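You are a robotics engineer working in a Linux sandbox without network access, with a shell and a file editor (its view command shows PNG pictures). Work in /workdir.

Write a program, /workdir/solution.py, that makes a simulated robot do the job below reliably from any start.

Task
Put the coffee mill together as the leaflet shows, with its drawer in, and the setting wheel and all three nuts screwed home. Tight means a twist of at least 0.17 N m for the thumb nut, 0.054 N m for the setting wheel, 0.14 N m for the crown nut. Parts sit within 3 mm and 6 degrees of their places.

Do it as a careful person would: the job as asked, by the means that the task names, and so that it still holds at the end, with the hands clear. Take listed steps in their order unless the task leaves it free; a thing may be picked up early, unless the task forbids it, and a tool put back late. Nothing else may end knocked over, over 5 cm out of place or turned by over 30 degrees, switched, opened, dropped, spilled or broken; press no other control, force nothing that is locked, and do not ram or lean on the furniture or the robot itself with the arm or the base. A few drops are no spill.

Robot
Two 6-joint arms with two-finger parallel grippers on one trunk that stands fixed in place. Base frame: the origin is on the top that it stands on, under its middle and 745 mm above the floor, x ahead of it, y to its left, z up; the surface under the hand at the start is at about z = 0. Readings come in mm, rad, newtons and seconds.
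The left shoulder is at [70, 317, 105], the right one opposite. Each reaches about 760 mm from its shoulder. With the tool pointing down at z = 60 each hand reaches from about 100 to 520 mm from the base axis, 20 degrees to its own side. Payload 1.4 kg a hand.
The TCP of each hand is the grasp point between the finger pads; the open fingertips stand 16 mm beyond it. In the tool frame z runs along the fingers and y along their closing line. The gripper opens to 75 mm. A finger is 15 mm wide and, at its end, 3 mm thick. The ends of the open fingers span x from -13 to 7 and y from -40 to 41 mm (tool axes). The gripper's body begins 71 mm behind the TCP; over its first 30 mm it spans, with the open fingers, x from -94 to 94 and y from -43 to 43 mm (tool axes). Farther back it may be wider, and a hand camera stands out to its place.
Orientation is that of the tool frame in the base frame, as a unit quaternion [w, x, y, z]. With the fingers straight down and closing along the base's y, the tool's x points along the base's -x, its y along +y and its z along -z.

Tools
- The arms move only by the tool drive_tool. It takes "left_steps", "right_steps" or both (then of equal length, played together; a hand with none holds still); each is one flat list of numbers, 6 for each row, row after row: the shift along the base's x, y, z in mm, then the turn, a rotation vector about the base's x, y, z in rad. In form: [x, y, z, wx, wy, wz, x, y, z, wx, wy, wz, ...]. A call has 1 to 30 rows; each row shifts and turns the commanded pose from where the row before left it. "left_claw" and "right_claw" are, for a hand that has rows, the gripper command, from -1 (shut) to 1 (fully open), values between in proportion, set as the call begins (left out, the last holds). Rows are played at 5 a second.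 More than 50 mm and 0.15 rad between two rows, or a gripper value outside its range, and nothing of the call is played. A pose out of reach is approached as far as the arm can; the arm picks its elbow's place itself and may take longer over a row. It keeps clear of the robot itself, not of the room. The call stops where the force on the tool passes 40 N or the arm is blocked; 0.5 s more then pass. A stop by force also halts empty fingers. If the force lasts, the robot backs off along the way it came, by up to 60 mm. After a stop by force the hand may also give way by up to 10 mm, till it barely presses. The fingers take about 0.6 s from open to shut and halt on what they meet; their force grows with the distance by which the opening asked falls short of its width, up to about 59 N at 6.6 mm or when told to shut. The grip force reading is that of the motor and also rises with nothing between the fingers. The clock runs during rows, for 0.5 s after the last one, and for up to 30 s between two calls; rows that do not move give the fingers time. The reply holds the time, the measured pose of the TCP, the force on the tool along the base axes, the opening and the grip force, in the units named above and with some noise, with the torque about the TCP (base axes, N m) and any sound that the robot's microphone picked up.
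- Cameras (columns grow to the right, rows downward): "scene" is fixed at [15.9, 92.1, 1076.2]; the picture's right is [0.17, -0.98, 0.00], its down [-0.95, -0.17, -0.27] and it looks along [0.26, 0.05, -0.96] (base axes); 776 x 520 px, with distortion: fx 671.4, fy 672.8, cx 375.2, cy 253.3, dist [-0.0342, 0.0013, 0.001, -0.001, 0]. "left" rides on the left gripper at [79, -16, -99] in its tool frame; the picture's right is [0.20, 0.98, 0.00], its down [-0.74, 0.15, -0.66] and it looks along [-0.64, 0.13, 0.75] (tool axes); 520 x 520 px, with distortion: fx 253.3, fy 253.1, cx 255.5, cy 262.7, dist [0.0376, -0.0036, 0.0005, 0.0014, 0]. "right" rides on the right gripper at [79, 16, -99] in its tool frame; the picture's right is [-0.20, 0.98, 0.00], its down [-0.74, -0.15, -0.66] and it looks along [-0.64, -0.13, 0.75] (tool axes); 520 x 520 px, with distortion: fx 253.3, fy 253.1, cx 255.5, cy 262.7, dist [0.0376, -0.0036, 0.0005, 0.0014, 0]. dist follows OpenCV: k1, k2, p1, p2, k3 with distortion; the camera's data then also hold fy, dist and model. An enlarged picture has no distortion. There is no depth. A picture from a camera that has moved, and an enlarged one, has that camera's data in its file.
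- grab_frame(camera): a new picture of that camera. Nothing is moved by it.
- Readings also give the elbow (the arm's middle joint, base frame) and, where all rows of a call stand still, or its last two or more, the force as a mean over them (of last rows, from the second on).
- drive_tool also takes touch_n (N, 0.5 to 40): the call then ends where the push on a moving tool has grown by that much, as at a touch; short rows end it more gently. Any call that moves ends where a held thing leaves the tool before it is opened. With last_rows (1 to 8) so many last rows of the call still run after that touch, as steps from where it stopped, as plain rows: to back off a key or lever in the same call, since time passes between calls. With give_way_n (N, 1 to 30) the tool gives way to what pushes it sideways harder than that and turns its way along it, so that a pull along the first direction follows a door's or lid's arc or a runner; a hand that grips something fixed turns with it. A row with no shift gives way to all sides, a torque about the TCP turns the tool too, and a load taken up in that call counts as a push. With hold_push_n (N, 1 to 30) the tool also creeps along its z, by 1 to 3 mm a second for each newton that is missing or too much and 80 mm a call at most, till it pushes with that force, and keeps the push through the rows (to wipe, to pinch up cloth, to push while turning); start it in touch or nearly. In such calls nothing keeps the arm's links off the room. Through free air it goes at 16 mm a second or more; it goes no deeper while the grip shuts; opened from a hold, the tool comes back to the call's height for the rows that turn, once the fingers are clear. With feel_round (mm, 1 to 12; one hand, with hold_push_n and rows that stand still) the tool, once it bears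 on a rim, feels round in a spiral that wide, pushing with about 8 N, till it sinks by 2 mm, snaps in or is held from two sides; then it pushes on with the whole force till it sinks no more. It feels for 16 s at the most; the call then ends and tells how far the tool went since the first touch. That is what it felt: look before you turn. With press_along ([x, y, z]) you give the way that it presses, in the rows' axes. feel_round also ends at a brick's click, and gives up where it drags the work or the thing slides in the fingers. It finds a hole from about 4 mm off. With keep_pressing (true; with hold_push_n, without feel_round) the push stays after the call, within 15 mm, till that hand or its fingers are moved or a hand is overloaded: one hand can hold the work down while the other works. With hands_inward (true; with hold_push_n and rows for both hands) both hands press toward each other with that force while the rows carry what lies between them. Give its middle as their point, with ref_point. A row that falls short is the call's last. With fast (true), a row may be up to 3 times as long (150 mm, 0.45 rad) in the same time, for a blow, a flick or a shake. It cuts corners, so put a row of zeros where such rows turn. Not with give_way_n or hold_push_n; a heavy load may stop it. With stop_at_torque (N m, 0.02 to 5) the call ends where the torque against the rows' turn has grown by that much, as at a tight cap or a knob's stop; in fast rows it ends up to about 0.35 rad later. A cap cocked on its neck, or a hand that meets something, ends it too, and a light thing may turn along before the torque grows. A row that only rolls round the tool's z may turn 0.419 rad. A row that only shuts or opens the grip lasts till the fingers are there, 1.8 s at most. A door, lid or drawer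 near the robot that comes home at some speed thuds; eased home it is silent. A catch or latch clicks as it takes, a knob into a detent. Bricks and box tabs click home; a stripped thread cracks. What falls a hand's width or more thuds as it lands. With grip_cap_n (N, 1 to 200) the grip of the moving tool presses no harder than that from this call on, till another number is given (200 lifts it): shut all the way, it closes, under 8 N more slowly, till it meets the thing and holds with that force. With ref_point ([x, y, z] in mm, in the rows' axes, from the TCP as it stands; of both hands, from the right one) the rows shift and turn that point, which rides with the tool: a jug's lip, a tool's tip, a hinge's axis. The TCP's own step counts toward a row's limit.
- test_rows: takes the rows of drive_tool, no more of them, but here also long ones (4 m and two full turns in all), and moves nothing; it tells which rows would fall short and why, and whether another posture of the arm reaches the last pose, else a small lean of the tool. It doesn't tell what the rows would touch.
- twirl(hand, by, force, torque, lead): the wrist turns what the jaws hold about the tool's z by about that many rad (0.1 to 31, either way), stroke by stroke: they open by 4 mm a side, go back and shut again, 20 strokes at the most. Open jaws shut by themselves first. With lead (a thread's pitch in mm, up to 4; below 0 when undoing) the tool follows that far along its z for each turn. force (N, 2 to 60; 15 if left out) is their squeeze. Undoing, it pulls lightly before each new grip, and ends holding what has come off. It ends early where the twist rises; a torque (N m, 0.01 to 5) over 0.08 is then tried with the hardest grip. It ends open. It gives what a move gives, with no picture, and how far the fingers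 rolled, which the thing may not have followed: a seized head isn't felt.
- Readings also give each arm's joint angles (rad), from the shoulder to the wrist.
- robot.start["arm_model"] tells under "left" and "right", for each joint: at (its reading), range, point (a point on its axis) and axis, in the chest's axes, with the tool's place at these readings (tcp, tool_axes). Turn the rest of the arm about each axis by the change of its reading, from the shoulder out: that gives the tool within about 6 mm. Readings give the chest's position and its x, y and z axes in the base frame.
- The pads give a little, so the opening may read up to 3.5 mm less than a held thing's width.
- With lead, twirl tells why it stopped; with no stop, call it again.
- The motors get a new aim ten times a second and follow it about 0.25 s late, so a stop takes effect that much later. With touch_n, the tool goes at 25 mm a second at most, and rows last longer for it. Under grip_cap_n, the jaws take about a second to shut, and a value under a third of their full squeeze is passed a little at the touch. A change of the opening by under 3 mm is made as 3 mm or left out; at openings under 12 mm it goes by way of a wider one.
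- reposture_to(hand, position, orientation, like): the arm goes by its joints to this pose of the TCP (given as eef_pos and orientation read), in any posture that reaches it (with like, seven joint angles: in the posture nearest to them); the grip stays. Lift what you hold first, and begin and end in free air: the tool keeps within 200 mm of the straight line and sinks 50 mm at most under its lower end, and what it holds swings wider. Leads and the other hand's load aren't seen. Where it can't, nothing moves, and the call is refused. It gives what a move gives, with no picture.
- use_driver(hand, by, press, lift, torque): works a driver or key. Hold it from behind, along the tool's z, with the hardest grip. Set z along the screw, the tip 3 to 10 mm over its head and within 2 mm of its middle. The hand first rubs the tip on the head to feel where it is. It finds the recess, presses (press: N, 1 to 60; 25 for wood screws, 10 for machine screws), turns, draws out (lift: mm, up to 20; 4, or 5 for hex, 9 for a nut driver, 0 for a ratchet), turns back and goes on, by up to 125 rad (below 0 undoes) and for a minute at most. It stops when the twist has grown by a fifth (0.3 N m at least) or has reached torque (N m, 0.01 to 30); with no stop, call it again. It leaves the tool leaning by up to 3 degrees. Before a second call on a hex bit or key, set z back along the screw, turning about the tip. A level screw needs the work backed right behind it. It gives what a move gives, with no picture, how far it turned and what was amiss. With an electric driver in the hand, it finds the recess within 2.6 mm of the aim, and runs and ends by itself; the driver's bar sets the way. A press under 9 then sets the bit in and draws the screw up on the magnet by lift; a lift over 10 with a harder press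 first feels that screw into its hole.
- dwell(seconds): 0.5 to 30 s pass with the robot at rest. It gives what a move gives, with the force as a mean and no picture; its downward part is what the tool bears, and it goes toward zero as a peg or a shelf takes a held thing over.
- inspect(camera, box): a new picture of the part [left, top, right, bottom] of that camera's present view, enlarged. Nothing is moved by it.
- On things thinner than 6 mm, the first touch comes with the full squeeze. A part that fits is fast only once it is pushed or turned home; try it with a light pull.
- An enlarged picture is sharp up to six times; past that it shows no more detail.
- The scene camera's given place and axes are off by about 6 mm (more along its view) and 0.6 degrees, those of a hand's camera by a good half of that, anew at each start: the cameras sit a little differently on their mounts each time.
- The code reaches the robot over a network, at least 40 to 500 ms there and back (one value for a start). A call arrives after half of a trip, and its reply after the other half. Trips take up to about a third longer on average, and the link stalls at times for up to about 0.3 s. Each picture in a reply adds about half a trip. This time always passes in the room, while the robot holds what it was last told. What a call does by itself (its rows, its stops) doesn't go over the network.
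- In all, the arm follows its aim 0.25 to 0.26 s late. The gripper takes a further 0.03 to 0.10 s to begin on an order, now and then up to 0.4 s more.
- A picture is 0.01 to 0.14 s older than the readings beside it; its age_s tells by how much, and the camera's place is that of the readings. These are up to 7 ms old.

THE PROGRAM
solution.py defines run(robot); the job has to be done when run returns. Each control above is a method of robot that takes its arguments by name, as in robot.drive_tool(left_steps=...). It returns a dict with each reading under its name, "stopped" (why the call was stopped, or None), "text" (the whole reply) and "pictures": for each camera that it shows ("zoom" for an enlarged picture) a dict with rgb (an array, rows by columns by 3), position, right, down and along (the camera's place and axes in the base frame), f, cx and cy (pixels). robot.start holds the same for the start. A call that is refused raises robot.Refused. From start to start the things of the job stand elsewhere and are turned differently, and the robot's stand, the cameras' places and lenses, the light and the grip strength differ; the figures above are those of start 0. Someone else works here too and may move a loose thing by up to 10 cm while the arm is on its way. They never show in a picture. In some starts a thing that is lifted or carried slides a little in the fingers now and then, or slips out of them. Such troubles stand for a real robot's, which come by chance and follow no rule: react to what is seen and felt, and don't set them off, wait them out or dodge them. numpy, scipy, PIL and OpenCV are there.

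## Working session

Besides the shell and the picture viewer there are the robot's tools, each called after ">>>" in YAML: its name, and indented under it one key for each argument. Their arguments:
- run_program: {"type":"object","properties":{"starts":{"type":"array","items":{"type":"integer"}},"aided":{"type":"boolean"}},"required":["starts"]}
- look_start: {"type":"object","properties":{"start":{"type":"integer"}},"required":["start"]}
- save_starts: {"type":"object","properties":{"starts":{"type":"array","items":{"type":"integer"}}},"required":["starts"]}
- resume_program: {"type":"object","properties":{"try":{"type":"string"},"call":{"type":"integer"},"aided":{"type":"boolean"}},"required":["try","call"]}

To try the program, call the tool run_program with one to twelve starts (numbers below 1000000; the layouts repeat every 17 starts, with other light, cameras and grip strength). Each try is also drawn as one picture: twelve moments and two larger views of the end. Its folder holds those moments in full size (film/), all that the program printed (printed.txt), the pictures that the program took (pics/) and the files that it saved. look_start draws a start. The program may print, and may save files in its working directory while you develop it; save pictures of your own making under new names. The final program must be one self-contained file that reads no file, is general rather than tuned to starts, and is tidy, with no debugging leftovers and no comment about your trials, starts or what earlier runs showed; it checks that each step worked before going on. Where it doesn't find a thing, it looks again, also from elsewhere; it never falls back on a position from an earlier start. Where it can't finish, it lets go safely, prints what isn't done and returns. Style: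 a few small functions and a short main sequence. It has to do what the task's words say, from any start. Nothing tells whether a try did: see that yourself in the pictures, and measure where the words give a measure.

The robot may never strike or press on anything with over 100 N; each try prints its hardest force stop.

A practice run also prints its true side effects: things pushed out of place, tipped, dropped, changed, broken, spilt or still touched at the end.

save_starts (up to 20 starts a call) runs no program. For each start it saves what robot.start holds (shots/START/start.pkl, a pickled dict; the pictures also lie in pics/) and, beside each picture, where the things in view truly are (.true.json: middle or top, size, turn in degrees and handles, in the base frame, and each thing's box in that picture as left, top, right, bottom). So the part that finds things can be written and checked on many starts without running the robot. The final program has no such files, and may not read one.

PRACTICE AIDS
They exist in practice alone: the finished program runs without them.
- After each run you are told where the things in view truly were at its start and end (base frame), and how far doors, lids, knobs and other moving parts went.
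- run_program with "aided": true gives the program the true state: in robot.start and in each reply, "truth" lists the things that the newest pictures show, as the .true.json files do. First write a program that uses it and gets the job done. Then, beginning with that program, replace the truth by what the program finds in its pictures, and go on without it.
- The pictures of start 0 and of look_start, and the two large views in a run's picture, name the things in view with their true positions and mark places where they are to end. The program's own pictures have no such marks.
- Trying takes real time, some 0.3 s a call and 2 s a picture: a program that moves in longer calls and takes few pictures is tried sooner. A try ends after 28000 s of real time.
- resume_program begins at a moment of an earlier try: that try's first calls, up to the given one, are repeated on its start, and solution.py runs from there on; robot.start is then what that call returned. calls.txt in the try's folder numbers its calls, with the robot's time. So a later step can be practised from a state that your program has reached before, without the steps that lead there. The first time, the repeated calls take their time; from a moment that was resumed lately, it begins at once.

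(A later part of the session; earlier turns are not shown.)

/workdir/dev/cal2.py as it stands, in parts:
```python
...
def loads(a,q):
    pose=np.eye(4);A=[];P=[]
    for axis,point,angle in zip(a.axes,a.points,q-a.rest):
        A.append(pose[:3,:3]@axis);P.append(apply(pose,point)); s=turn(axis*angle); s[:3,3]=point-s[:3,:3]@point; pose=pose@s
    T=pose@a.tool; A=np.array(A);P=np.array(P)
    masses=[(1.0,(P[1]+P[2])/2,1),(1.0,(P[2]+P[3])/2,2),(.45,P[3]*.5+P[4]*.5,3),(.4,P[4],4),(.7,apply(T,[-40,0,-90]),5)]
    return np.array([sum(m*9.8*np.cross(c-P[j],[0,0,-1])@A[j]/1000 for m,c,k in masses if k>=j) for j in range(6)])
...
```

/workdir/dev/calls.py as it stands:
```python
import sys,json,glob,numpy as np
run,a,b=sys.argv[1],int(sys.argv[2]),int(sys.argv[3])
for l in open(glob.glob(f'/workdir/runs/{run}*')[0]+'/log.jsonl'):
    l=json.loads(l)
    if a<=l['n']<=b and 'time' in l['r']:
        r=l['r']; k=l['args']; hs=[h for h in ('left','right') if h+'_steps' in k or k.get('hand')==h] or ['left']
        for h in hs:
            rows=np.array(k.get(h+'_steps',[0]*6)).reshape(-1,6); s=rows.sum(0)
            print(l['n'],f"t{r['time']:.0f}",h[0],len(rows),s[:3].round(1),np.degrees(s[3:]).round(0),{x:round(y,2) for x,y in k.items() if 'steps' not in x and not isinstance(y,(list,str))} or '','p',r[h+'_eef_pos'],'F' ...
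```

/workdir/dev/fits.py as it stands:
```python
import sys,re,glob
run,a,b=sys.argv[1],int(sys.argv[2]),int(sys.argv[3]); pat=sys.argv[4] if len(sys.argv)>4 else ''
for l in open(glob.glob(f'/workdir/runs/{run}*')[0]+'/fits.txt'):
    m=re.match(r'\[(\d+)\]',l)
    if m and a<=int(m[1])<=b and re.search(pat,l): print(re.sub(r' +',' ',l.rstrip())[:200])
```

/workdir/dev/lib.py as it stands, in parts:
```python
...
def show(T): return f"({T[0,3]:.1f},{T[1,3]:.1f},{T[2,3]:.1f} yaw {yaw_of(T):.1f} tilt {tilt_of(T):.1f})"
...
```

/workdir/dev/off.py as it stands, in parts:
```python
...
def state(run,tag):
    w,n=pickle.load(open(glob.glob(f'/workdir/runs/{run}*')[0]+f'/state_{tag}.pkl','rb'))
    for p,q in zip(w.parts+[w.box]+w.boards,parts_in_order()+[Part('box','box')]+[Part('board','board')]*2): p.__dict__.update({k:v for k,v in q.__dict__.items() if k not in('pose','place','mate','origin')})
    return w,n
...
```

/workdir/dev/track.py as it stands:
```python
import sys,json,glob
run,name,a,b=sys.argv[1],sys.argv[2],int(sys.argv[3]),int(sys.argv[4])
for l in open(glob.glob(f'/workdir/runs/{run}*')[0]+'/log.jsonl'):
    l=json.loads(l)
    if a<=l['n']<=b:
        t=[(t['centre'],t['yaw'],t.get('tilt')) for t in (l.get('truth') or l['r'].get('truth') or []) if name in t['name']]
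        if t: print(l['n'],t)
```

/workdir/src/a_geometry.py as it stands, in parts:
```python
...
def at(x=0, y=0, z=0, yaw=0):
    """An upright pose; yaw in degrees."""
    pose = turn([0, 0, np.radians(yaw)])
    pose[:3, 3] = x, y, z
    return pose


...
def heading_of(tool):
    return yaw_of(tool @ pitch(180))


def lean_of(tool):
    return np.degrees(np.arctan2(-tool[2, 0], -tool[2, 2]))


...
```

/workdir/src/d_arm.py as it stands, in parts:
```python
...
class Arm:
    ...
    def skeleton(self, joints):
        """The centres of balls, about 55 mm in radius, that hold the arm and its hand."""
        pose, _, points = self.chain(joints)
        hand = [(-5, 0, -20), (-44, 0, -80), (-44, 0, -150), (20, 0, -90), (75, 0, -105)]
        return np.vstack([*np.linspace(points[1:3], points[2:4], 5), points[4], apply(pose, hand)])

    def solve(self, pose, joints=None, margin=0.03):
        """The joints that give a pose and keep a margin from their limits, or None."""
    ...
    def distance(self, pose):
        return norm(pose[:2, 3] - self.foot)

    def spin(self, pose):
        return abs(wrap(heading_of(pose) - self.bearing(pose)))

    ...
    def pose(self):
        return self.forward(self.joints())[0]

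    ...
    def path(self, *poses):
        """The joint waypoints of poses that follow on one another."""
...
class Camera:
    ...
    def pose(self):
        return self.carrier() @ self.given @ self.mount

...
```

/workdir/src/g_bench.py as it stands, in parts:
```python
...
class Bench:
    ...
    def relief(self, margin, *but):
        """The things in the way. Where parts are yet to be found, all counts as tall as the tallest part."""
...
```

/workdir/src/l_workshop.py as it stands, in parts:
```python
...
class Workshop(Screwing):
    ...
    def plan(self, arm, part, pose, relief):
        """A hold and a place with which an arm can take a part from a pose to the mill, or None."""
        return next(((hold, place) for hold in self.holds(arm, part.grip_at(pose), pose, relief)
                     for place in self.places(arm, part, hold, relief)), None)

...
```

View /workdir/runs/053_start150/film.png

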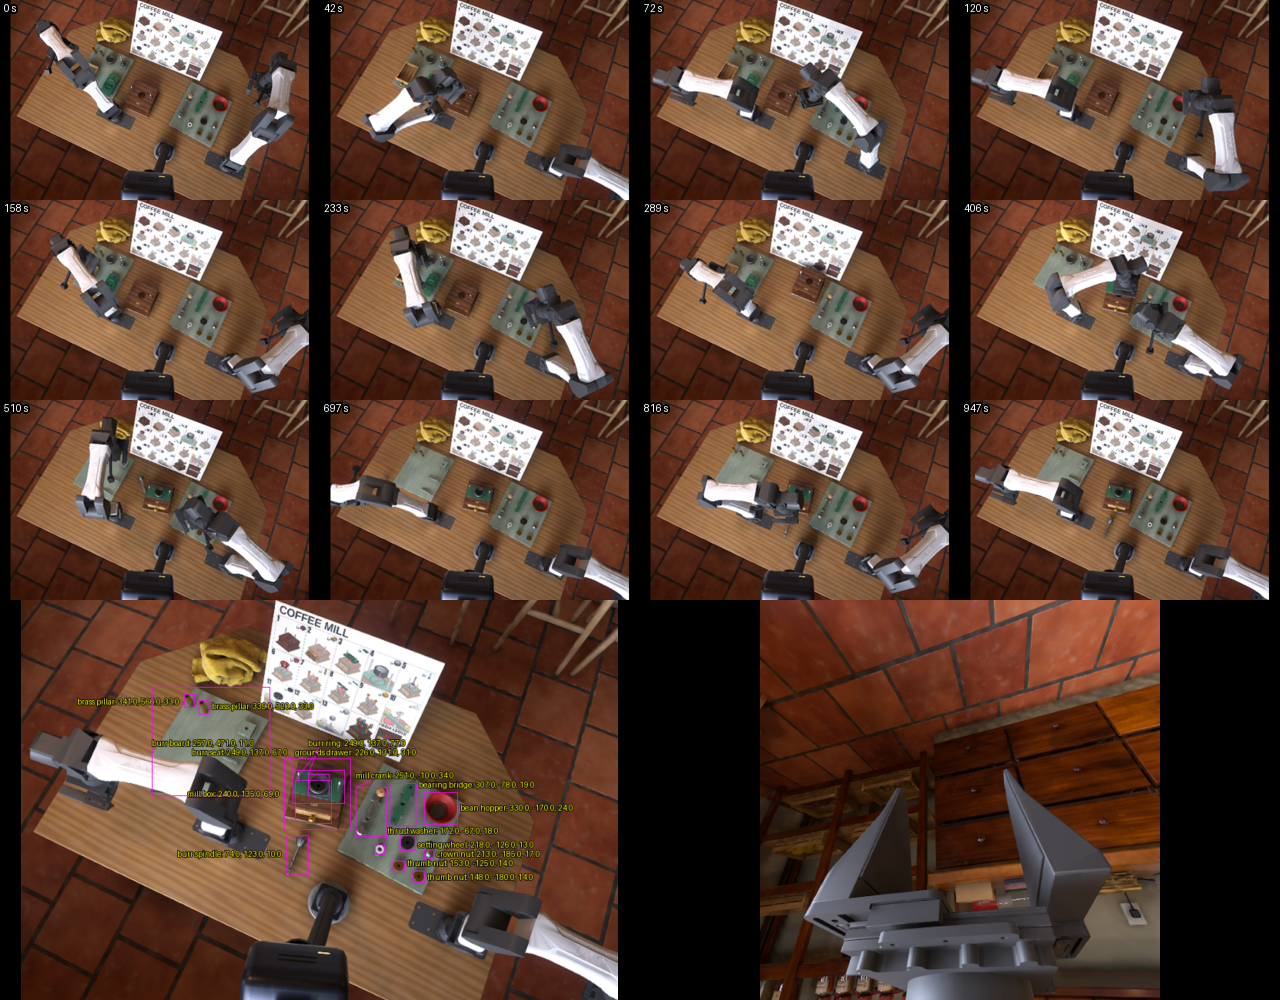

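```bash
cd /workdir && python3 dev/calls.py 053_start150 304 366 | cut -c1-190; python3 dev/fits.py 053_start150 261 346 | awk '{ if ($0 ~ /locate/) {split($6,a,"/"); if (a[1]>0.5) print} else print }' | cut -c1-160 | head -60; python3 dev/track.py 053_start150 spindle 310 335
```

```text
304 t653 l 27 [ 229.4 -276.9  -99.9] [-34.  15. -57.] {'left_claw': -0.31} p [272.5, 249.2, 79.4] F [0.4, -1.2, 0.8] T [0.05, 0.04, 0.02] w 26.7 0.0 
306 t655 l 3 [  1.8  -7.9 -25. ] [ 1. -4. -4.]  p [275.0, 241.0, 54.6] F [-0.5, -1.0, 1.1] T [0.05, 0.06, 0.01] w 26.7 0.1 
308 t658 l 7 [ -2.2   0.4 -31.3] [-12.  -4.  -0.]  p [272.1, 241.6, 25.4] F [0.3, 0.1, 4.8] T [0.15, -0.01, -0.01] w 26.7 0.0 
309 t659 l 1 [ 0.6 -0.2 -2.1] [-0. -0.  0.]  p [272.4, 241.5, 25.4] F [-1.5, 0.9, 5.0] T [0.15, -0.02, -0.03] w 26.7 0.1 
310 t660 l 1 [ 0.3 -0.1 -2. ] [ 0. -0. -0.]  p [273.0, 240.7, 25.1] F [3.2, 2.5, 6.1] T [0.16, 0.07, -0.04] w 26.5 0.0 
311 t661 l 1 [-0.2  0.7 -1.8] [ 0. -0. -0.]  p [273.1, 240.7, 25.0] F [0.1, 1.9, 6.9] T [0.16, 0.0, -0.02] w 26.5 0.1 
312 t662 l 1 [-0.3  0.7 -1.7] [ 0. -0. -0.]  p [273.2, 240.9, 24.9] F [1.6, 2.3, 7.9] T [0.18, 0.03, -0.08] w 26.5 0.0 
313 t663 l 1 [0. 0. 0.] [0. 0. 0.] {'left_claw': -1.0} p [271.7, 239.2, 26.8] F [0.6, 1.4, 8.5] T [0.28, -0.36, -0.01] w 8.9 54.2 
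314 t664 l 2 [ 0.3 -0.1 29.8] [ 0.  0. -0.]  p [270.3, 242.2, 37.6] F [0.1, -0.3, -2.4] T [-0.01, -0.02, 0.03] w 8.9 54.3 
316 t670 l 22 [-182.8  393.9   10.5] [ 10.  16. -34.]  p [93.2, 637.8, 54.3] F [-1.3, -1.0, 0.5] T [0.02, 0.03, 0.07] w 8.9 53.7 
318 t671 l 3 [ -5.9  -1.7 -12.8] [-0.  1.  0.]  p [87.8, 635.1, 42.1] F [0.9, 0.0, -0.4] T [-0.03, 0.03, -0.01] w 8.9 53.7 
319 t672 l 3 [-0.3  0.7 -0.4] [-0. -0.  0.]  p [88.2, 637.6, 41.1] F [0.8, -2.4, -0.7] T [0.01, 0.02, -0.02] w 8.9 53.6 
320 t674 l 3 [-0.4 -0.7  0.2] [-0.  0. -0.]  p [86.6, 637.0, 41.7] F [1.7, 1.9, -0.7] T [-0.01, 0.05, 0.02] w 8.9 53.9 
321 t675 l 3 [ 0.3 -0.4 -0.1] [ 0. -0.  0.]  p [85.8, 636.1, 40.4] F [1.4, 0.5, -0.1] T [-0.01, 0.05, -0.01] w 8.9 54.0 
322 t676 l 3 [0.6 0.  0.4] [-0. -0. -0.]  p [85.3, 635.0, 40.1] F [1.0, 2.1, -0.7] T [-0.02, 0.07, 0.01] w 8.9 54.5 
323 t678 l 3 [0.8 0.4 0.6] [0. 0. 0.]  p [87.1, 634.9, 42.8] F [1.3, 0.7, -0.1] T [-0.04, 0.05, -0.03] w 8.9 54.1 
324 t679 l 3 [ 0.1  0.5 -0.5] [ 0. -0. -0.]  p [87.8, 635.8, 42.6] F [0.5, 0.3, -0.5] T [-0.02, 0.06, 0.01] w 8.9 54.1 
325 t680 l 3 [ -0.6   0.5 -16. ] [ 0.  0. -0.]  p [86.6, 636.6, 36.2] F [0.3, -2.6, 5.4] T [0.0, -0.37, 0.0] w 8.9 53.9 
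326 t681 l 1 [ 0.6 -0.4 -8.6] [ 0. -0.  0.]  p [86.8, 637.5, 36.0] F [1.4, -0.7, 7.8] T [-0.06, -0.41, -0.03] w 8.9 53.9 
327 t682 l 1 [ 0.4 -1.3 -8.4] [-0. -0.  0.]  p [86.9, 638.1, 35.7] F [2.1, -0.3, 11.0] T [0.01, -0.65, -0.04] w 8.9 54.1 
328 t683 l 1 [ 0.3 -1.9 -8.1] [-0. -1.  1.]  p [87.0, 638.0, 35.4] F [3.4, -1.3, 14.9] T [-0.02, -0.8, -0.05] w 8.9 53.9 
329 t684 l 1 [ 0.2 -1.8 -7.8] [-1. -1.  1.]  p [87.5, 637.5, 34.7] F [3.5, -2.0, 18.3] T [0.07, -1.01, -0.11] w 8.9 53.4 
330 t685 l 1 [0. 0. 0.] [0. 0. 0.] {'left_claw': -0.47} p [83.6, 635.4, 29.8] F [0.8, -2.0, 13.7] T [-0.01, -0.59, -0.04] w 20.8 4.9 
331 t686 l 3 [ 0.5 -0.5 49.8] [-0.  0.  0.]  p [85.2, 629.0, 37.8] F [0.3, 0.4, -1.9] T [0.03, 0.07, -0.03] w 20.0 0.0 stopped in row 3 (left hand): the held t
332 t693 l 28 [-0.7  5.7 34.4] [  3. -28. 177.] {'left_claw': -0.31} p [85.6, 633.8, 74.5] F [-0.4, 0.7, 0.6] T [-0.03, 0.01, 0.01] w 25.9 0.0 
335 t697 l 2 [ 0.6 -0.3 39.8] [-0.  0. -0.]  p [86.0, 631.6, 106.1] F [0.5, -0.2, -0.8] T [0.02, 0.04, -0.02] w 25.9 0.0 
336 t698 r 2 [ 0.9  0.8 39.8] [ 0. -0.  0.]  p [46.6, -544.2, 217.5] F [0.3, 1.4, -2.5] T [-0.02, -0.03, 0.01] w 75.1 0.0 
337 t705 l 30 [ 167.  -395.8   77.2] [  42.   -7. -173.] {'left_claw': 1.0} p [254.8, 237.9, 189.8] F [-0.4, 0.9, -0.2] T [0.04, -0.06, 0.02] w 75.1 0.0 
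338 t708 l 10 [-55.3 -47.1  12. ] [  5.  -9. -41.] {'left_claw': 1.0} p [197.4, 190.1, 202.6] F [0.4, -2.0, 1.1] T [0.01, 0.01, 0.01] w 75.1 0.2 
341 t726 l 30 [-78.1 368.4  -1.7] [ -0.   2. 120.] {'left_claw': 1.0} p [118.0, 558.7, 198.3] F [-1.5, -2.8, -2.0] T [0.05, -0.02, -0.04] w 75.1 0.0 
342 t727 l 2 [-1.4  0.2  0.1] [ 1. -1. -1.] {'left_claw': 1.0} p [118.9, 560.6, 197.7] F [1.4, 1.3, 1.4] T [-0.01, 0.01, 0.0] w 75.1 0.0 
347 t748 l 18 [ -28.5   62.8 -121.3] [-14.  11. -74.] {'left_claw': -0.31} p [90.0, 623.6, 81.9] F [0.1, 0.5, 1.8] T [0.0, 0.0, 0.03] w 26.2 0.0 
349 t750 l 3 [ -2.4   5.4 -23.2] [-1.  0. -1.]  p [87.1, 629.2, 58.9] F [0.9, -1.9, -0.2] T [-0.04, 0.02, 0.01] w 26.2 0.2 
351 t752 l 6 [ -0.8   0.6 -35.5] [ 0. -0.  0.]  p [86.0, 629.9, 23.3] F [0.0, 0.1, 0.3] T [-0.02, 0.05, -0.01] w 26.2 0.1 
352 t754 l 1 [0. 0. 0.] [0. 0. 0.] {'left_claw': -1.0} p [86.2, 630.1, 23.2] F [0.1, 0.6, 2.0] T [-0.01, 0.0, 0.0] w 9.2 54.2 
353 t754 l 2 [ 0.3 -0.2 29.9] [-0.  0. -0.]  p [86.1, 626.1, 40.3] F [-0.7, -0.5, -3.1] T [0.06, 0.09, -0.02] w 9.2 53.0 
355 t762 l 30 [ 104.4 -451.1  141.5] [-4. -6. -1.]  p [191.7, 177.2, 189.0] F [2.9, -0.1, 0.4] T [0.0, -0.04, -0.03] w 9.2 53.7 
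356 t765 l 12 [-114.   -41.9 -137.3] [10.  9. -1.]  p [76.9, 136.3, 54.1] F [-0.4, -0.6, -0.3] T [0.08, 0.04, 0.03] w 9.2 53.6 
358 t766 l 3 [ -0.8  -3.2 -15.9] [-1.  2.  0.]  p [76.1, 132.2, 38.1] F [-0.1, -1.7, 0.0] T [0.0, 0.03, 0.07] w 9.2 54.1 
359 t768 l 3 [ -0.2   0.9 -14.8] [-0.  0.  0.]  p [76.1, 132.4, 24.7] F [-0.5, 0.8, 1.8] T [0.04, -0.15, 0.02] w 9.2 54.0 
360 t769 l 1 [0. 0. 0.] [0. 0. 0.] {'left_claw': -0.47} p [76.1, 132.4, 24.6] F [0.1, -0.6, 0.7] T [0.04, 0.02, 0.03] w 20.2 0.1 
361 t770 l 3 [ 0.6 -0.2 49.8] [-0.  0.  0.]  p [74.9, 135.0, 70.2] F [0.2, 0.8, -0.6] T [-0.02, -0.05, -0.03] w 20.2 0.1 
362 t775 r 20 [229.2 128.7 -43.6] [ 1. -1. 65.] {'right_claw': 1.0} p [277.4, -416.7, 175.6] F [1.9, -0.2, 1.0] T [0.01, 0.03, -0.03] w 75.1 0.1 
363 t779 l 30 [ 3.7 -8.3  5.6] [  35.  -12. -176.] {'left_claw': -0.31} p [77.8, 176.3, 59.1] F [0.2, 0.2, -0.4] T [-0.02, 0.01, 0.03] w 26.2 0.1 
364 t780 l 2 [  2.3   4.8 -11.8] [3. 1. 0.] {'left_claw': -0.31} p [78.3, 176.4, 58.7] F [0.7, 2.3, -0.4] T [-0.04, 0.01, 0.04] w 26.2 0.1 
365 t782 l 2 [ 0.5 -0.1 39.8] [-0.  0. -0.]  p [78.7, 178.3, 95.3] F [-0.5, 0.7, -1.9] T [-0.03, 0.0, -0.03] w 26.2 0.1 
366 t783 r 2 [-0.1  0.2 39.9] [ 0. -0.  0.]  p [276.0, -415.8, 213.0] F [-2.0, 0.8, -3.2] T [-0.07, -0.03, 0.01] w 75.1 0.2 
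[265] fit locate [265] - 0.77/1252 (253.7,131.5,1.8 yaw -80.1 tilt 0.3)[-0.9 0.5 1.8 -0.1 0.3 0.8]
[265] fit locate [265] - 0.67/1166 (256.0,131.4,0.1 yaw 99.6 tilt 0.4)[-0.3 -0. 0.1 -0.4 -0.1 0.5]
[265] fit locate [265] - 0.77/1249 (254.0,131.6,1.7 yaw -80.1 tilt 0.1)[-0.7 0.7 1.7 -0. 0.1 0. ]
[270] fit locate [270] - 0.53/135 (421.8,121.8,11.3 yaw 82.3 tilt 0.2)[ 0.8 0.5 1.3 -0.2 0. 1.6]
[270] fit locate [270] - 0.51/126 (413.7,124.6,18.5 yaw 82.1 tilt 0.6)[ 0.6 0.1 -0.8 0.6 -0.1 -0.2]
[270] fit locate [270] - 0.56/136 (418.0,121.6,12.1 yaw 79.3 tilt 13.4)[ 0.9 -0.1 0.8 -0.7 0.5 1. ]
[271] fit locate [271] - 0.53/214 (466.3,379.7,8.0 yaw -111.0 tilt 0.2)[ 1.3 -0.9 -2. -0.2 0. 0.2]
[271] fit locate [271] - 0.51/215 (466.8,388.9,9.4 yaw -108.1 tilt 13.0)[-2.1 0.4 1.4 2.1 -1. 2.6]
[271] fit locate [271] - 0.51/217 (466.4,379.7,8.0 yaw -111.0 tilt 0.0)[ 0.1 -0. -0. -0. 0. 0.1]
[276] fit locate [276] - 0.79/1225 (253.6,131.5,1.6 yaw -80.0 tilt 0.3)[-0.8 0.2 1.6 -0.2 0.2 -0.3]
[276] fit locate [276] - 0.65/1151 (258.2,131.6,-0.4 yaw 100.2 tilt 1.5)[ 2.8 0.1 -0.4 -0.3 -1.5 -0.1]
[276] fit locate [276] - 0.78/1223 (253.8,131.6,1.5 yaw -80.0 tilt 0.1)[-0.6 0.7 1.5 -0.1 0.1 0. ]
[279] fit locate [279] - 0.54/153 (583.9,176.7,8.4 yaw -35.7 tilt 0.7)[ 2.2 -1.4 -1.6 0.2 0.6 1.3]
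[279] fit locate [279] - 0.55/154 (584.4,176.4,7.9 yaw -35.3 tilt 0.0)[-0. -0.3 -0.1 0. 0. 0.4]
[282] fit locate [282] - 0.53/235 (509.8,86.3,9.3 yaw -111.5 tilt 0.4)[-0.7 -1. -0.7 0. 0.4 2. ]
[282] fit locate [282] - 0.52/219 (463.3,17.4,13.8 yaw 47.7 tilt 1.6)[-3.6 1.7 3.8 -1.1 1.2 -0.8]
[282] fit locate [282] - 0.54/227 (513.8,82.7,3.6 yaw -109.1 tilt 1.0)[-0.2 0.6 2.4 0.7 -0.7 -1.7]
[282] fit locate [282] - 0.54/241 (500.4,85.1,17.5 yaw -112.9 tilt 1.2)[ 1. -0.1 0.3 -0.6 -1. -1.4]
[282] fit locate [282] - 0.53/234 (511.8,85.1,9.8 yaw -109.8 tilt 13.2)[ 0.2 -0.4 0.6 2.2 -0.8 2. ]
[282] fit locate [282] - 0.54/228 (506.1,85.5,7.2 yaw -103.7 tilt 15.0)[ 2.8 -1.6 -2. 1.8 1.4 -0.4]
[285] fit locate [285] - 0.51/197 (552.2,-97.0,9.4 yaw 162.7 tilt 1.0)[ 1.2 -1.9 -0.6 -0.5 -0.8 -0.8]
[285] fit locate [285] - 0.53/191 (556.1,-102.6,6.6 yaw 163.5 tilt 2.5)[-0.4 3.3 5.2 -0.8 -2.4 0.8]
[285] fit locate [285] - 0.51/197 (552.7,-102.7,9.2 yaw 160.9 tilt 13.9)[ 3.3 -2.2 -0.2 -1.2 -1. 2.4]
[285] fit locate [285] - 0.51/195 (554.5,-94.8,9.5 yaw 165.2 tilt 13.3)[ 3. -1.8 0.1 -0.4 -1.9 2.2]
[286] fit locate [286] - 0.58/214 (445.8,-22.8,10.1 yaw 47.0 tilt 1.1)[-1. 1.5 0.1 -0.8 0.7 -2.7]
[286] fit locate [286] - 0.54/214 (450.8,-23.6,3.3 yaw 41.3 tilt 2.0)[-1.5 1.1 1.2 -1.4 1.4 -1.7]
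[286] fit locate [286] - 0.51/227 (440.4,-3.9,19.0 yaw 40.1 tilt 3.9)[-1.4 -0.3 0.9 -2.4 3. -2.9]
[286] fit locate [286] - 0.61/219 (445.1,-21.5,10.6 yaw 48.3 tilt 12.0)[-0.8 1.3 0.4 -1.5 0. -2.6]
[286] fit locate [286] - 0.59/215 (449.4,-25.4,9.7 yaw 50.2 tilt 13.4)[-0.9 1.2 -0.4 0.5 -0.9 -0.7]
[287] fit locate [287] - 0.52/124 (566.5,-1.0,12.1 yaw 154.4 tilt 0.1)[-1.9 -1.7 2.1 0.1 0. -2.9]
[292] fit locate [292] - 0.53/108 (614.1,86.7,7.4 yaw 37.3 tilt 12.1)[ 2.6 0.5 -2.3 2.2 -0.9 1.7]
[292] fit locate [292] - 0.57/113 (612.8,88.2,7.4 yaw 47.9 tilt 13.3)[ 3.1 0.2 -2.2 1. 0.4 0.2]
[293] fit locate [293] - 0.55/92 (618.3,347.9,9.7 yaw 22.1 tilt 0.7)[-0.5 -0.7 -0.2 0.1 -0.7 0.1]
[293] fit locate [293] - 0.52/94 (605.8,338.2,17.5 yaw 22.4 tilt 2.5)[ 1.2 1.2 -0.2 -2.4 -0.7 0.2]
[293] fit locate [293] - 0.54/90 (621.8,346.0,8.9 yaw 23.9 tilt 13.0)[ 0.9 -0.9 -0.8 0.3 -0.5 1.8]
[294] fit locate [294] - 0.56/203 (507.6,98.3,14.1 yaw -109.5 tilt 1.9)[-2.4 0.4 4.1 1.8 -0.7 -1. ]
[294] fit locate [294] - 0.60/208 (540.3,41.3,10.7 yaw 176.5 tilt 0.5)[ 0.7 -1.3 0.6 -0. -0.5 -1. ]
[294] fit locate [294] - 0.58/205 (543.7,41.0,8.0 yaw 176.5 tilt 0.0)[ 0.1 -0. -0. -0. 0. -0. ]
[301] fit locate [301] - 0.66/177 (308.9,274.4,6.2 yaw -139.0 tilt 0.9)[ 0.9 1.6 -3.8 0.9 -0.4 0.5]
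[301] fit locate [301] - 0.65/180 (308.2,273.6,8.0 yaw -139.2 tilt 0.0)[-0.2 -0.3 -0. 0. -0. -0.1]
[305] fit locate [305] - 0.71/147 (314.7,261.8,-0.3 yaw -143.4 tilt 5.4)[ 2.2 -0.8 4.7 1.3 -5.2 -1.1]
[305] fit locate [305] - 0.70/153 (312.6,260.3,8.9 yaw -142.5 tilt 3.5)[ 2.2 2. -2.1 2.3 -2.6 -0.1]
[305] fit locate [305] - 0.70/149 (315.0,257.4,6.7 yaw -145.5 tilt 13.2)[ 2.2 -2. 3.6 4.2 -3.9 -2.5]
[305] fit locate [305] - 0.69/150 (310.3,263.6,7.3 yaw -140.1 tilt 16.2)[ 2.2 -1.8 4.2 4.9 -2.7 -2.4]
[305] fit locate [305] - 0.70/140 (318.3,267.2,-3.1 yaw -142.1 tilt 9.5)[ 0.8 0.5 -6.2 -2.2 2.7 0.2]
[307] fit locate [307] - 0.59/242 (316.7,263.0,-1.1 yaw -143.8 tilt 7.6)[ 0.2 -0.5 -0.9 1. -2. -0.4]
[307] fit locate [307] - 0.63/241 (317.7,263.3,-6.6 yaw -144.1 tilt 7.8)[ 2.2 -0.7 2.5 -1.7 -7.6 -0.2]
[307] fit locate [307] - 0.70/257 (312.3,261.8,3.1 yaw -142.1 tilt 4.7)[ 0.6 1.8 -3.7 1.4 -4.5 1.8]
[307] fit locate [307] - 0.72/258 (313.9,258.8,1.1 yaw -143.5 tilt 14.3)[ 0.1 0.3 2.2 -0.6 -1.5 0.4]
[307] fit locate [307] - 0.66/237 (318.6,264.7,-3.2 yaw -144.1 tilt 11.9)[ 1.1 -0.1 -2.1 -3.5 -0.6 -0.7]
[315] fit check_hold [315] spindle 0.62/120 (312.1,264.3,29.0 yaw -128.0 tilt 101.4)[ 0.8 0.8 0.2 1.2 -1.7 0.3]
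[315] fit check_hold [315] spindle 0.63/121 (311.9,264.4,29.3 yaw -127.8 tilt 101.6)[-0.2 0.1 -0.4 1.3 -1.8 0.5]
[315] fit check_hold [315] spindle 0.62/119 (312.1,264.2,28.9 yaw -128.0 tilt 101.4)[ 0.8 0.8 0.2 1.1 -1.6 0.2]
[315] fit check_hold [315] spindle 0.55/116 (299.8,263.5,57.1 yaw -116.2 tilt 129.6)[ 0.4 -0.2 -0.2 0.8 -1. -0.6]
[315] fit check_hold [315] spindle 0.52/123 (299.8,263.3,56.5 yaw -118.9 tilt 124.1)[ 0.3 -0.5 -0.9 0.4 -0.5 -0.3]
[315] fit check_hold [315] spindle 0.47/107 (297.0,258.0,42.9 yaw -120.7 tilt 119.6)[-0.8 -0.1 -0.5 0.5 -0.7 0.4]
[315] fit check_hold [315] spindle 0.46/137 (304.9,265.3,50.3 yaw -123.0 tilt 114.8)[-0.2 -0.5 -0.5 0.5 -0.8 0.1]
[315] fit check_hold [315] spindle 0.64/123 (309.4,264.2,37.3 yaw -125.8 tilt 109.2)[ 0.4 -0.5 -0.8 -0. -0.2 -0.8]
[315] fit check_hold [315] spindle 0.61/113 (310.1,264.9,34.2 yaw -126.1 tilt 106.3)[-0.4 0.4 0.2 1.2 -1.6 0.7]
[315] fit check_hold [315] spindle 0.64/121 (311.9,264.4,29.3 yaw -127.8 tilt 101.6)[-0.2 0.1 -0.4 1.3 -1.8 0.5]
310 [([274.0, 242.0, 9.0], -17.0, 98)]
311 [([274.0, 242.0, 9.0], -17.0, 98)]
312 [([274.0, 242.0, 9.0], -17.0, 98)]
313 [([275.0, 241.0, 10.0], -18.0, 97)]
314 [([275.0, 245.0, 20.0], -12.0, 98)]
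315 [([275.0, 245.0, 20.0], -12.0, 98)]
316 [([89.0, 648.0, 35.0], 116.0, 88)]
317 [([89.0, 648.0, 35.0], 116.0, 88)]
318 [([84.0, 645.0, 22.0], 125.0, 87)]
319 [([84.0, 648.0, 21.0], 123.0, 87)]
320 [([83.0, 647.0, 22.0], 126.0, 87)]
321 [([82.0, 646.0, 21.0], 125.0, 87)]
322 [([81.0, 645.0, 20.0], 127.0, 87)]
323 [([83.0, 645.0, 23.0], 126.0, 87)]
324 [([84.0, 646.0, 23.0], 123.0, 87)]
325 [([82.0, 646.0, 17.0], 122.0, 87)]
326 [([82.0, 647.0, 17.0], 123.0, 87)]
327 [([82.0, 647.0, 18.0], 126.0, 86)]
328 [([82.0, 647.0, 18.0], 127.0, 86)]
329 [([82.0, 647.0, 18.0], 127.0, 86)]
330 [([81.0, 642.0, 10.0], 83.0, 97)]
331 [([81.0, 641.0, 10.0], 82.0, 97)]
332 [([81.0, 641.0, 10.0], 82.0, 97)]
333 [([81.0, 641.0, 10.0], 82.0, 97)]
334 [([81.0, 641.0, 10.0], 82.0, 97)]
335 [([81.0, 641.0, 10.0], 82.0, 97)]
```

```bash
cd /workdir && cat > /tmp/t7.py <<'E'
import sys; sys.path.insert(0,'/workdir/dev')
from off import *
w,n=state('053_start150','burr_ring')
p=w.parts[3]; arm=w.arms[0]; print(np.degrees(arm.limits).round().T)
p.pose=at(121,121,0,-179)@p.rests[1]
rel=w.relief(6,p)
h,pl=w.plan(arm,p,p.pose,rel); T=p.pose@h
print(show(T),lean_of(T),heading_of(T),arm.spin(T),arm.distance(T),lean_of(h))
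j=arm.solve(T); print(np.degrees(j).round()); print(arm.skeleton(j).round())
for l in open('runs/053_start150/log.jsonl'):
    import json; l=json.loads(l)
    if l['n'] in (363,364,377,397): 
        j=np.array(l['r']['left_joint angles'])[JOINTS]; print(l['n'],np.degrees(j).round(),arm.skeleton(j).round().tolist()); print(l['r']['text'][-300:])
E
python3 /tmp/t7.py; cat src/a_geometry.py | sed -n 1,100p
```

```text
[[-148.  -88.    2.  -88.    2. -118.]
 [ 173.  118.  175.   88.  178.  118.]]
(68.4,120.1,17.9 yaw -179.0 tilt 147.0) -32.999999999999986 -179.0 91.69383206755269 180.21781078303064 65.0
[122.   6. 138.  55. 117. -53.]
[[ 43. 283. 104.]
 [ 26. 262. 367.]
 [ 39. 278. 170.]
 [  2. 221. 326.]
 [ 35. 273. 235.]
 [-23. 180. 285.]
 [ 31. 267. 301.]
 [-48. 139. 244.]
 [ 26. 262. 367.]
 [-73.  98. 203.]
 [-79.  86. 120.]
 [ 53. 120.  32.]
 [-12. 119.  61.]
 [-50. 118. 120.]
 [ 36. 120. 104.]
 [ 74. 120. 147.]]
363 [ 92.  -9. 132.  69.  99.   6.] [[53.0, 280.0, 104.0], [52.0, 323.0, 365.0], [53.0, 291.0, 169.0], [50.0, 263.0, 344.0], [52.0, 302.0, 234.0], [47.0, 204.0, 324.0], [52.0, 312.0, 300.0], [45.0, 144.0, 303.0], [52.0, 323.0, 365.0], [43.0, 85.0, 283.0], [44.0, 62.0, 202.0], [69.0, 168.0, 77.0], [61.0, 117.0, 128.0], [48.0, 103.0, 195.0], [55.0, 178.0, 150.0], [48.0, 229.0, 175.0]]
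p_width: 75.1
right_grip_force: 0.0
right_joint angles: [-0.508, -0.243, 0.0, 1.836, 1.187, 1.55, 0.005]
right_elbow: [22.2, -279.1, 361.1]
left joints allow a turn about the tool's z of: [0.0, -0.698]
chest position: [-0.1, 0.1, 104.8]
chest axes: [[1.0, 0.0, 0.0], [0.0, 1.0, 0.0], [0.0, 0.0, 1.0]]
364 [ 92.  -9. 132.  69.  99.   6.] [[53.0, 280.0, 104.0], [51.0, 322.0, 365.0], [53.0, 290.0, 169.0], [50.0, 262.0, 344.0], [52.0, 301.0, 235.0], [48.0, 203.0, 324.0], [52.0, 311.0, 300.0], [46.0, 143.0, 303.0], [51.0, 322.0, 365.0], [44.0, 83.0, 282.0], [44.0, 61.0, 202.0], [70.0, 167.0, 77.0], [61.0, 117.0, 127.0], [48.0, 103.0, 195.0], [55.0, 177.0, 149.0], [49.0, 228.0, 175.0]]
p_width: 75.1
right_grip_force: 0.1
right_joint angles: [-0.508, -0.243, 0.0, 1.836, 1.187, 1.55, 0.005]
right_elbow: [22.2, -279.1, 361.1]
left joints allow a turn about the tool's z of: [0.0, -0.698]
chest position: [-0.1, 0.1, 104.8]
chest axes: [[1.0, 0.0, 0.0], [0.0, 1.0, 0.0], [0.0, 0.0, 1.0]]
377 [104. -11. 127.  74. 106. -40.] [[49.0, 281.0, 104.0], [59.0, 333.0, 363.0], [51.0, 294.0, 169.0], [44.0, 273.0, 350.0], [54.0, 307.0, 234.0], [29.0, 213.0, 338.0], [56.0, 320.0, 298.0], [14.0, 153.0, 325.0], [59.0, 333.0, 363.0], [-1.0, 93.0, 312.0], [-7.0, 66.0, 233.0], [80.0, 137.0, 113.0], [31.0, 111.0, 158.0], [8.0, 105.0, 224.0], [77.0, 145.0, 187.0], [115.0, 174.0, 218.0]]
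angles: [-0.522, -0.258, 0.0, 1.845, 1.183, 1.534, -0.017]
right_elbow: [19.0, -275.9, 359.9]
left joints allow a turn about the tool's z of: [1.396, 0.0]
the left forearm leant on something, up to 8 N
chest position: [-0.1, 0.1, 104.8]
chest axes: [[1.0, 0.0, 0.0], [0.0, 1.0, 0.0], [0.0, 0.0, 1.0]]
397 [ 97.  -8. 124.  74. 100. -59.] [[51.0, 280.0, 104.0], [53.0, 318.0, 366.0], [52.0, 290.0, 170.0], [45.0, 257.0, 353.0], [52.0, 299.0, 235.0], [37.0, 196.0, 340.0], [53.0, 309.0, 300.0], [30.0, 135.0, 327.0], [53.0, 318.0, 366.0], [22.0, 73.0, 314.0], [19.0, 47.0, 234.0], [90.0, 121.0, 109.0], [43.0, 98.0, 157.0], [28.0, 88.0, 225.0], [98.0, 120.0, 183.0], [144.0, 139.0, 211.0]]
les: [-0.511, -0.258, 0.0, 1.843, 1.183, 1.539, -0.01]
right_elbow: [19.0, -277.0, 360.0]
left joints allow a turn about the tool's z of: [1.047, -3.316]
the left forearm leant on something, up to 14 N
chest position: [-0.1, 0.1, 104.8]
chest axes: [[1.0, 0.0, 0.0], [0.0, 1.0, 0.0], [0.0, 0.0, 1.0]]
"""Assembles the coffee mill in the order of its leaflet.

The arms' readings are a few degrees off, so everything is placed by sight: models of the parts are fitted to the
edges in the pictures, and the held part is steered until it lies over its place. Lengths are in mm.
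"""
from collections import namedtuple
from contextlib import suppress
from itertools import product, starmap

import cv2
import numpy as np
from scipy.linalg import block_diag
from scipy.spatial.transform import Rotation


# ---------------------------------------------------------------- poses

def turn(vector):
    """The pose that turns by a rotation vector (rad)."""
    pose = np.eye(4)
    pose[:3, :3] = cv2.Rodrigues(np.asarray(vector, float))[0]
    return pose


def at(x=0, y=0, z=0, yaw=0):
    """An upright pose; yaw in degrees."""
    pose = turn([0, 0, np.radians(yaw)])
    pose[:3, 3] = x, y, z
    return pose


def pitch(degrees):
    return turn([0, np.radians(degrees), 0])


def roll(degrees):
    return turn([np.radians(degrees), 0, 0])


def frame(axes, origin):
    pose = at(*origin)
    pose[:3, :3] = Rotation.from_matrix(np.transpose(axes)).as_matrix()
    return pose


def pointing(x, y, z, heading=0, lean=0):
    """A tool pose with the fingers down, their tips leaning out along the heading."""
    return at(x, y, z, heading) @ pitch(180 - lean)


def inv(pose):
    return np.linalg.inv(pose)


def apply(pose, points):
    return np.asarray(points, float) @ pose[:3, :3].T + pose[:3, 3]


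def nudge(pose, step):
    """Shifts a pose by step[:3] and turns it about its own origin by step[3:], both in the outer axes."""
    moved = turn(step[3:]) @ pose
    moved[:3, 3] = pose[:3, 3] + step[:3]
    return moved


def gap(start, end):
    """The step that nudges one pose onto another."""
    return np.r_[end[:3, 3] - start[:3, 3], Rotation.from_matrix(end[:3, :3] @ start[:3, :3].T).as_rotvec()]


def twist_at(axes, origin, point):
    """How a nudge along and about the axes at an origin shows as a nudge at another point."""
    return np.block([[axes, np.cross(axes.T, point - origin).T], [np.zeros((3, 3)), axes]])


def yaw_of(pose):
    return np.degrees(np.arctan2(pose[1, 0] - pose[0, 1], pose[0, 0] + pose[1, 1]))


def upright(pose):
    return at(*pose[:3, 3], yaw_of(pose))


def heading_of(tool):
    return yaw_of(tool @ pitch(180))


def lean_of(tool):
    return np.degrees(np.arctan2(-tool[2, 0], -tool[2, 2]))


def tilt_of(pose):
    return np.degrees(np.arccos(np.clip(pose[2, 2], -1, 1)))


def wrap(angle, period=360):
    return (angle + period / 2) % period - period / 2


def norm(vector):
```

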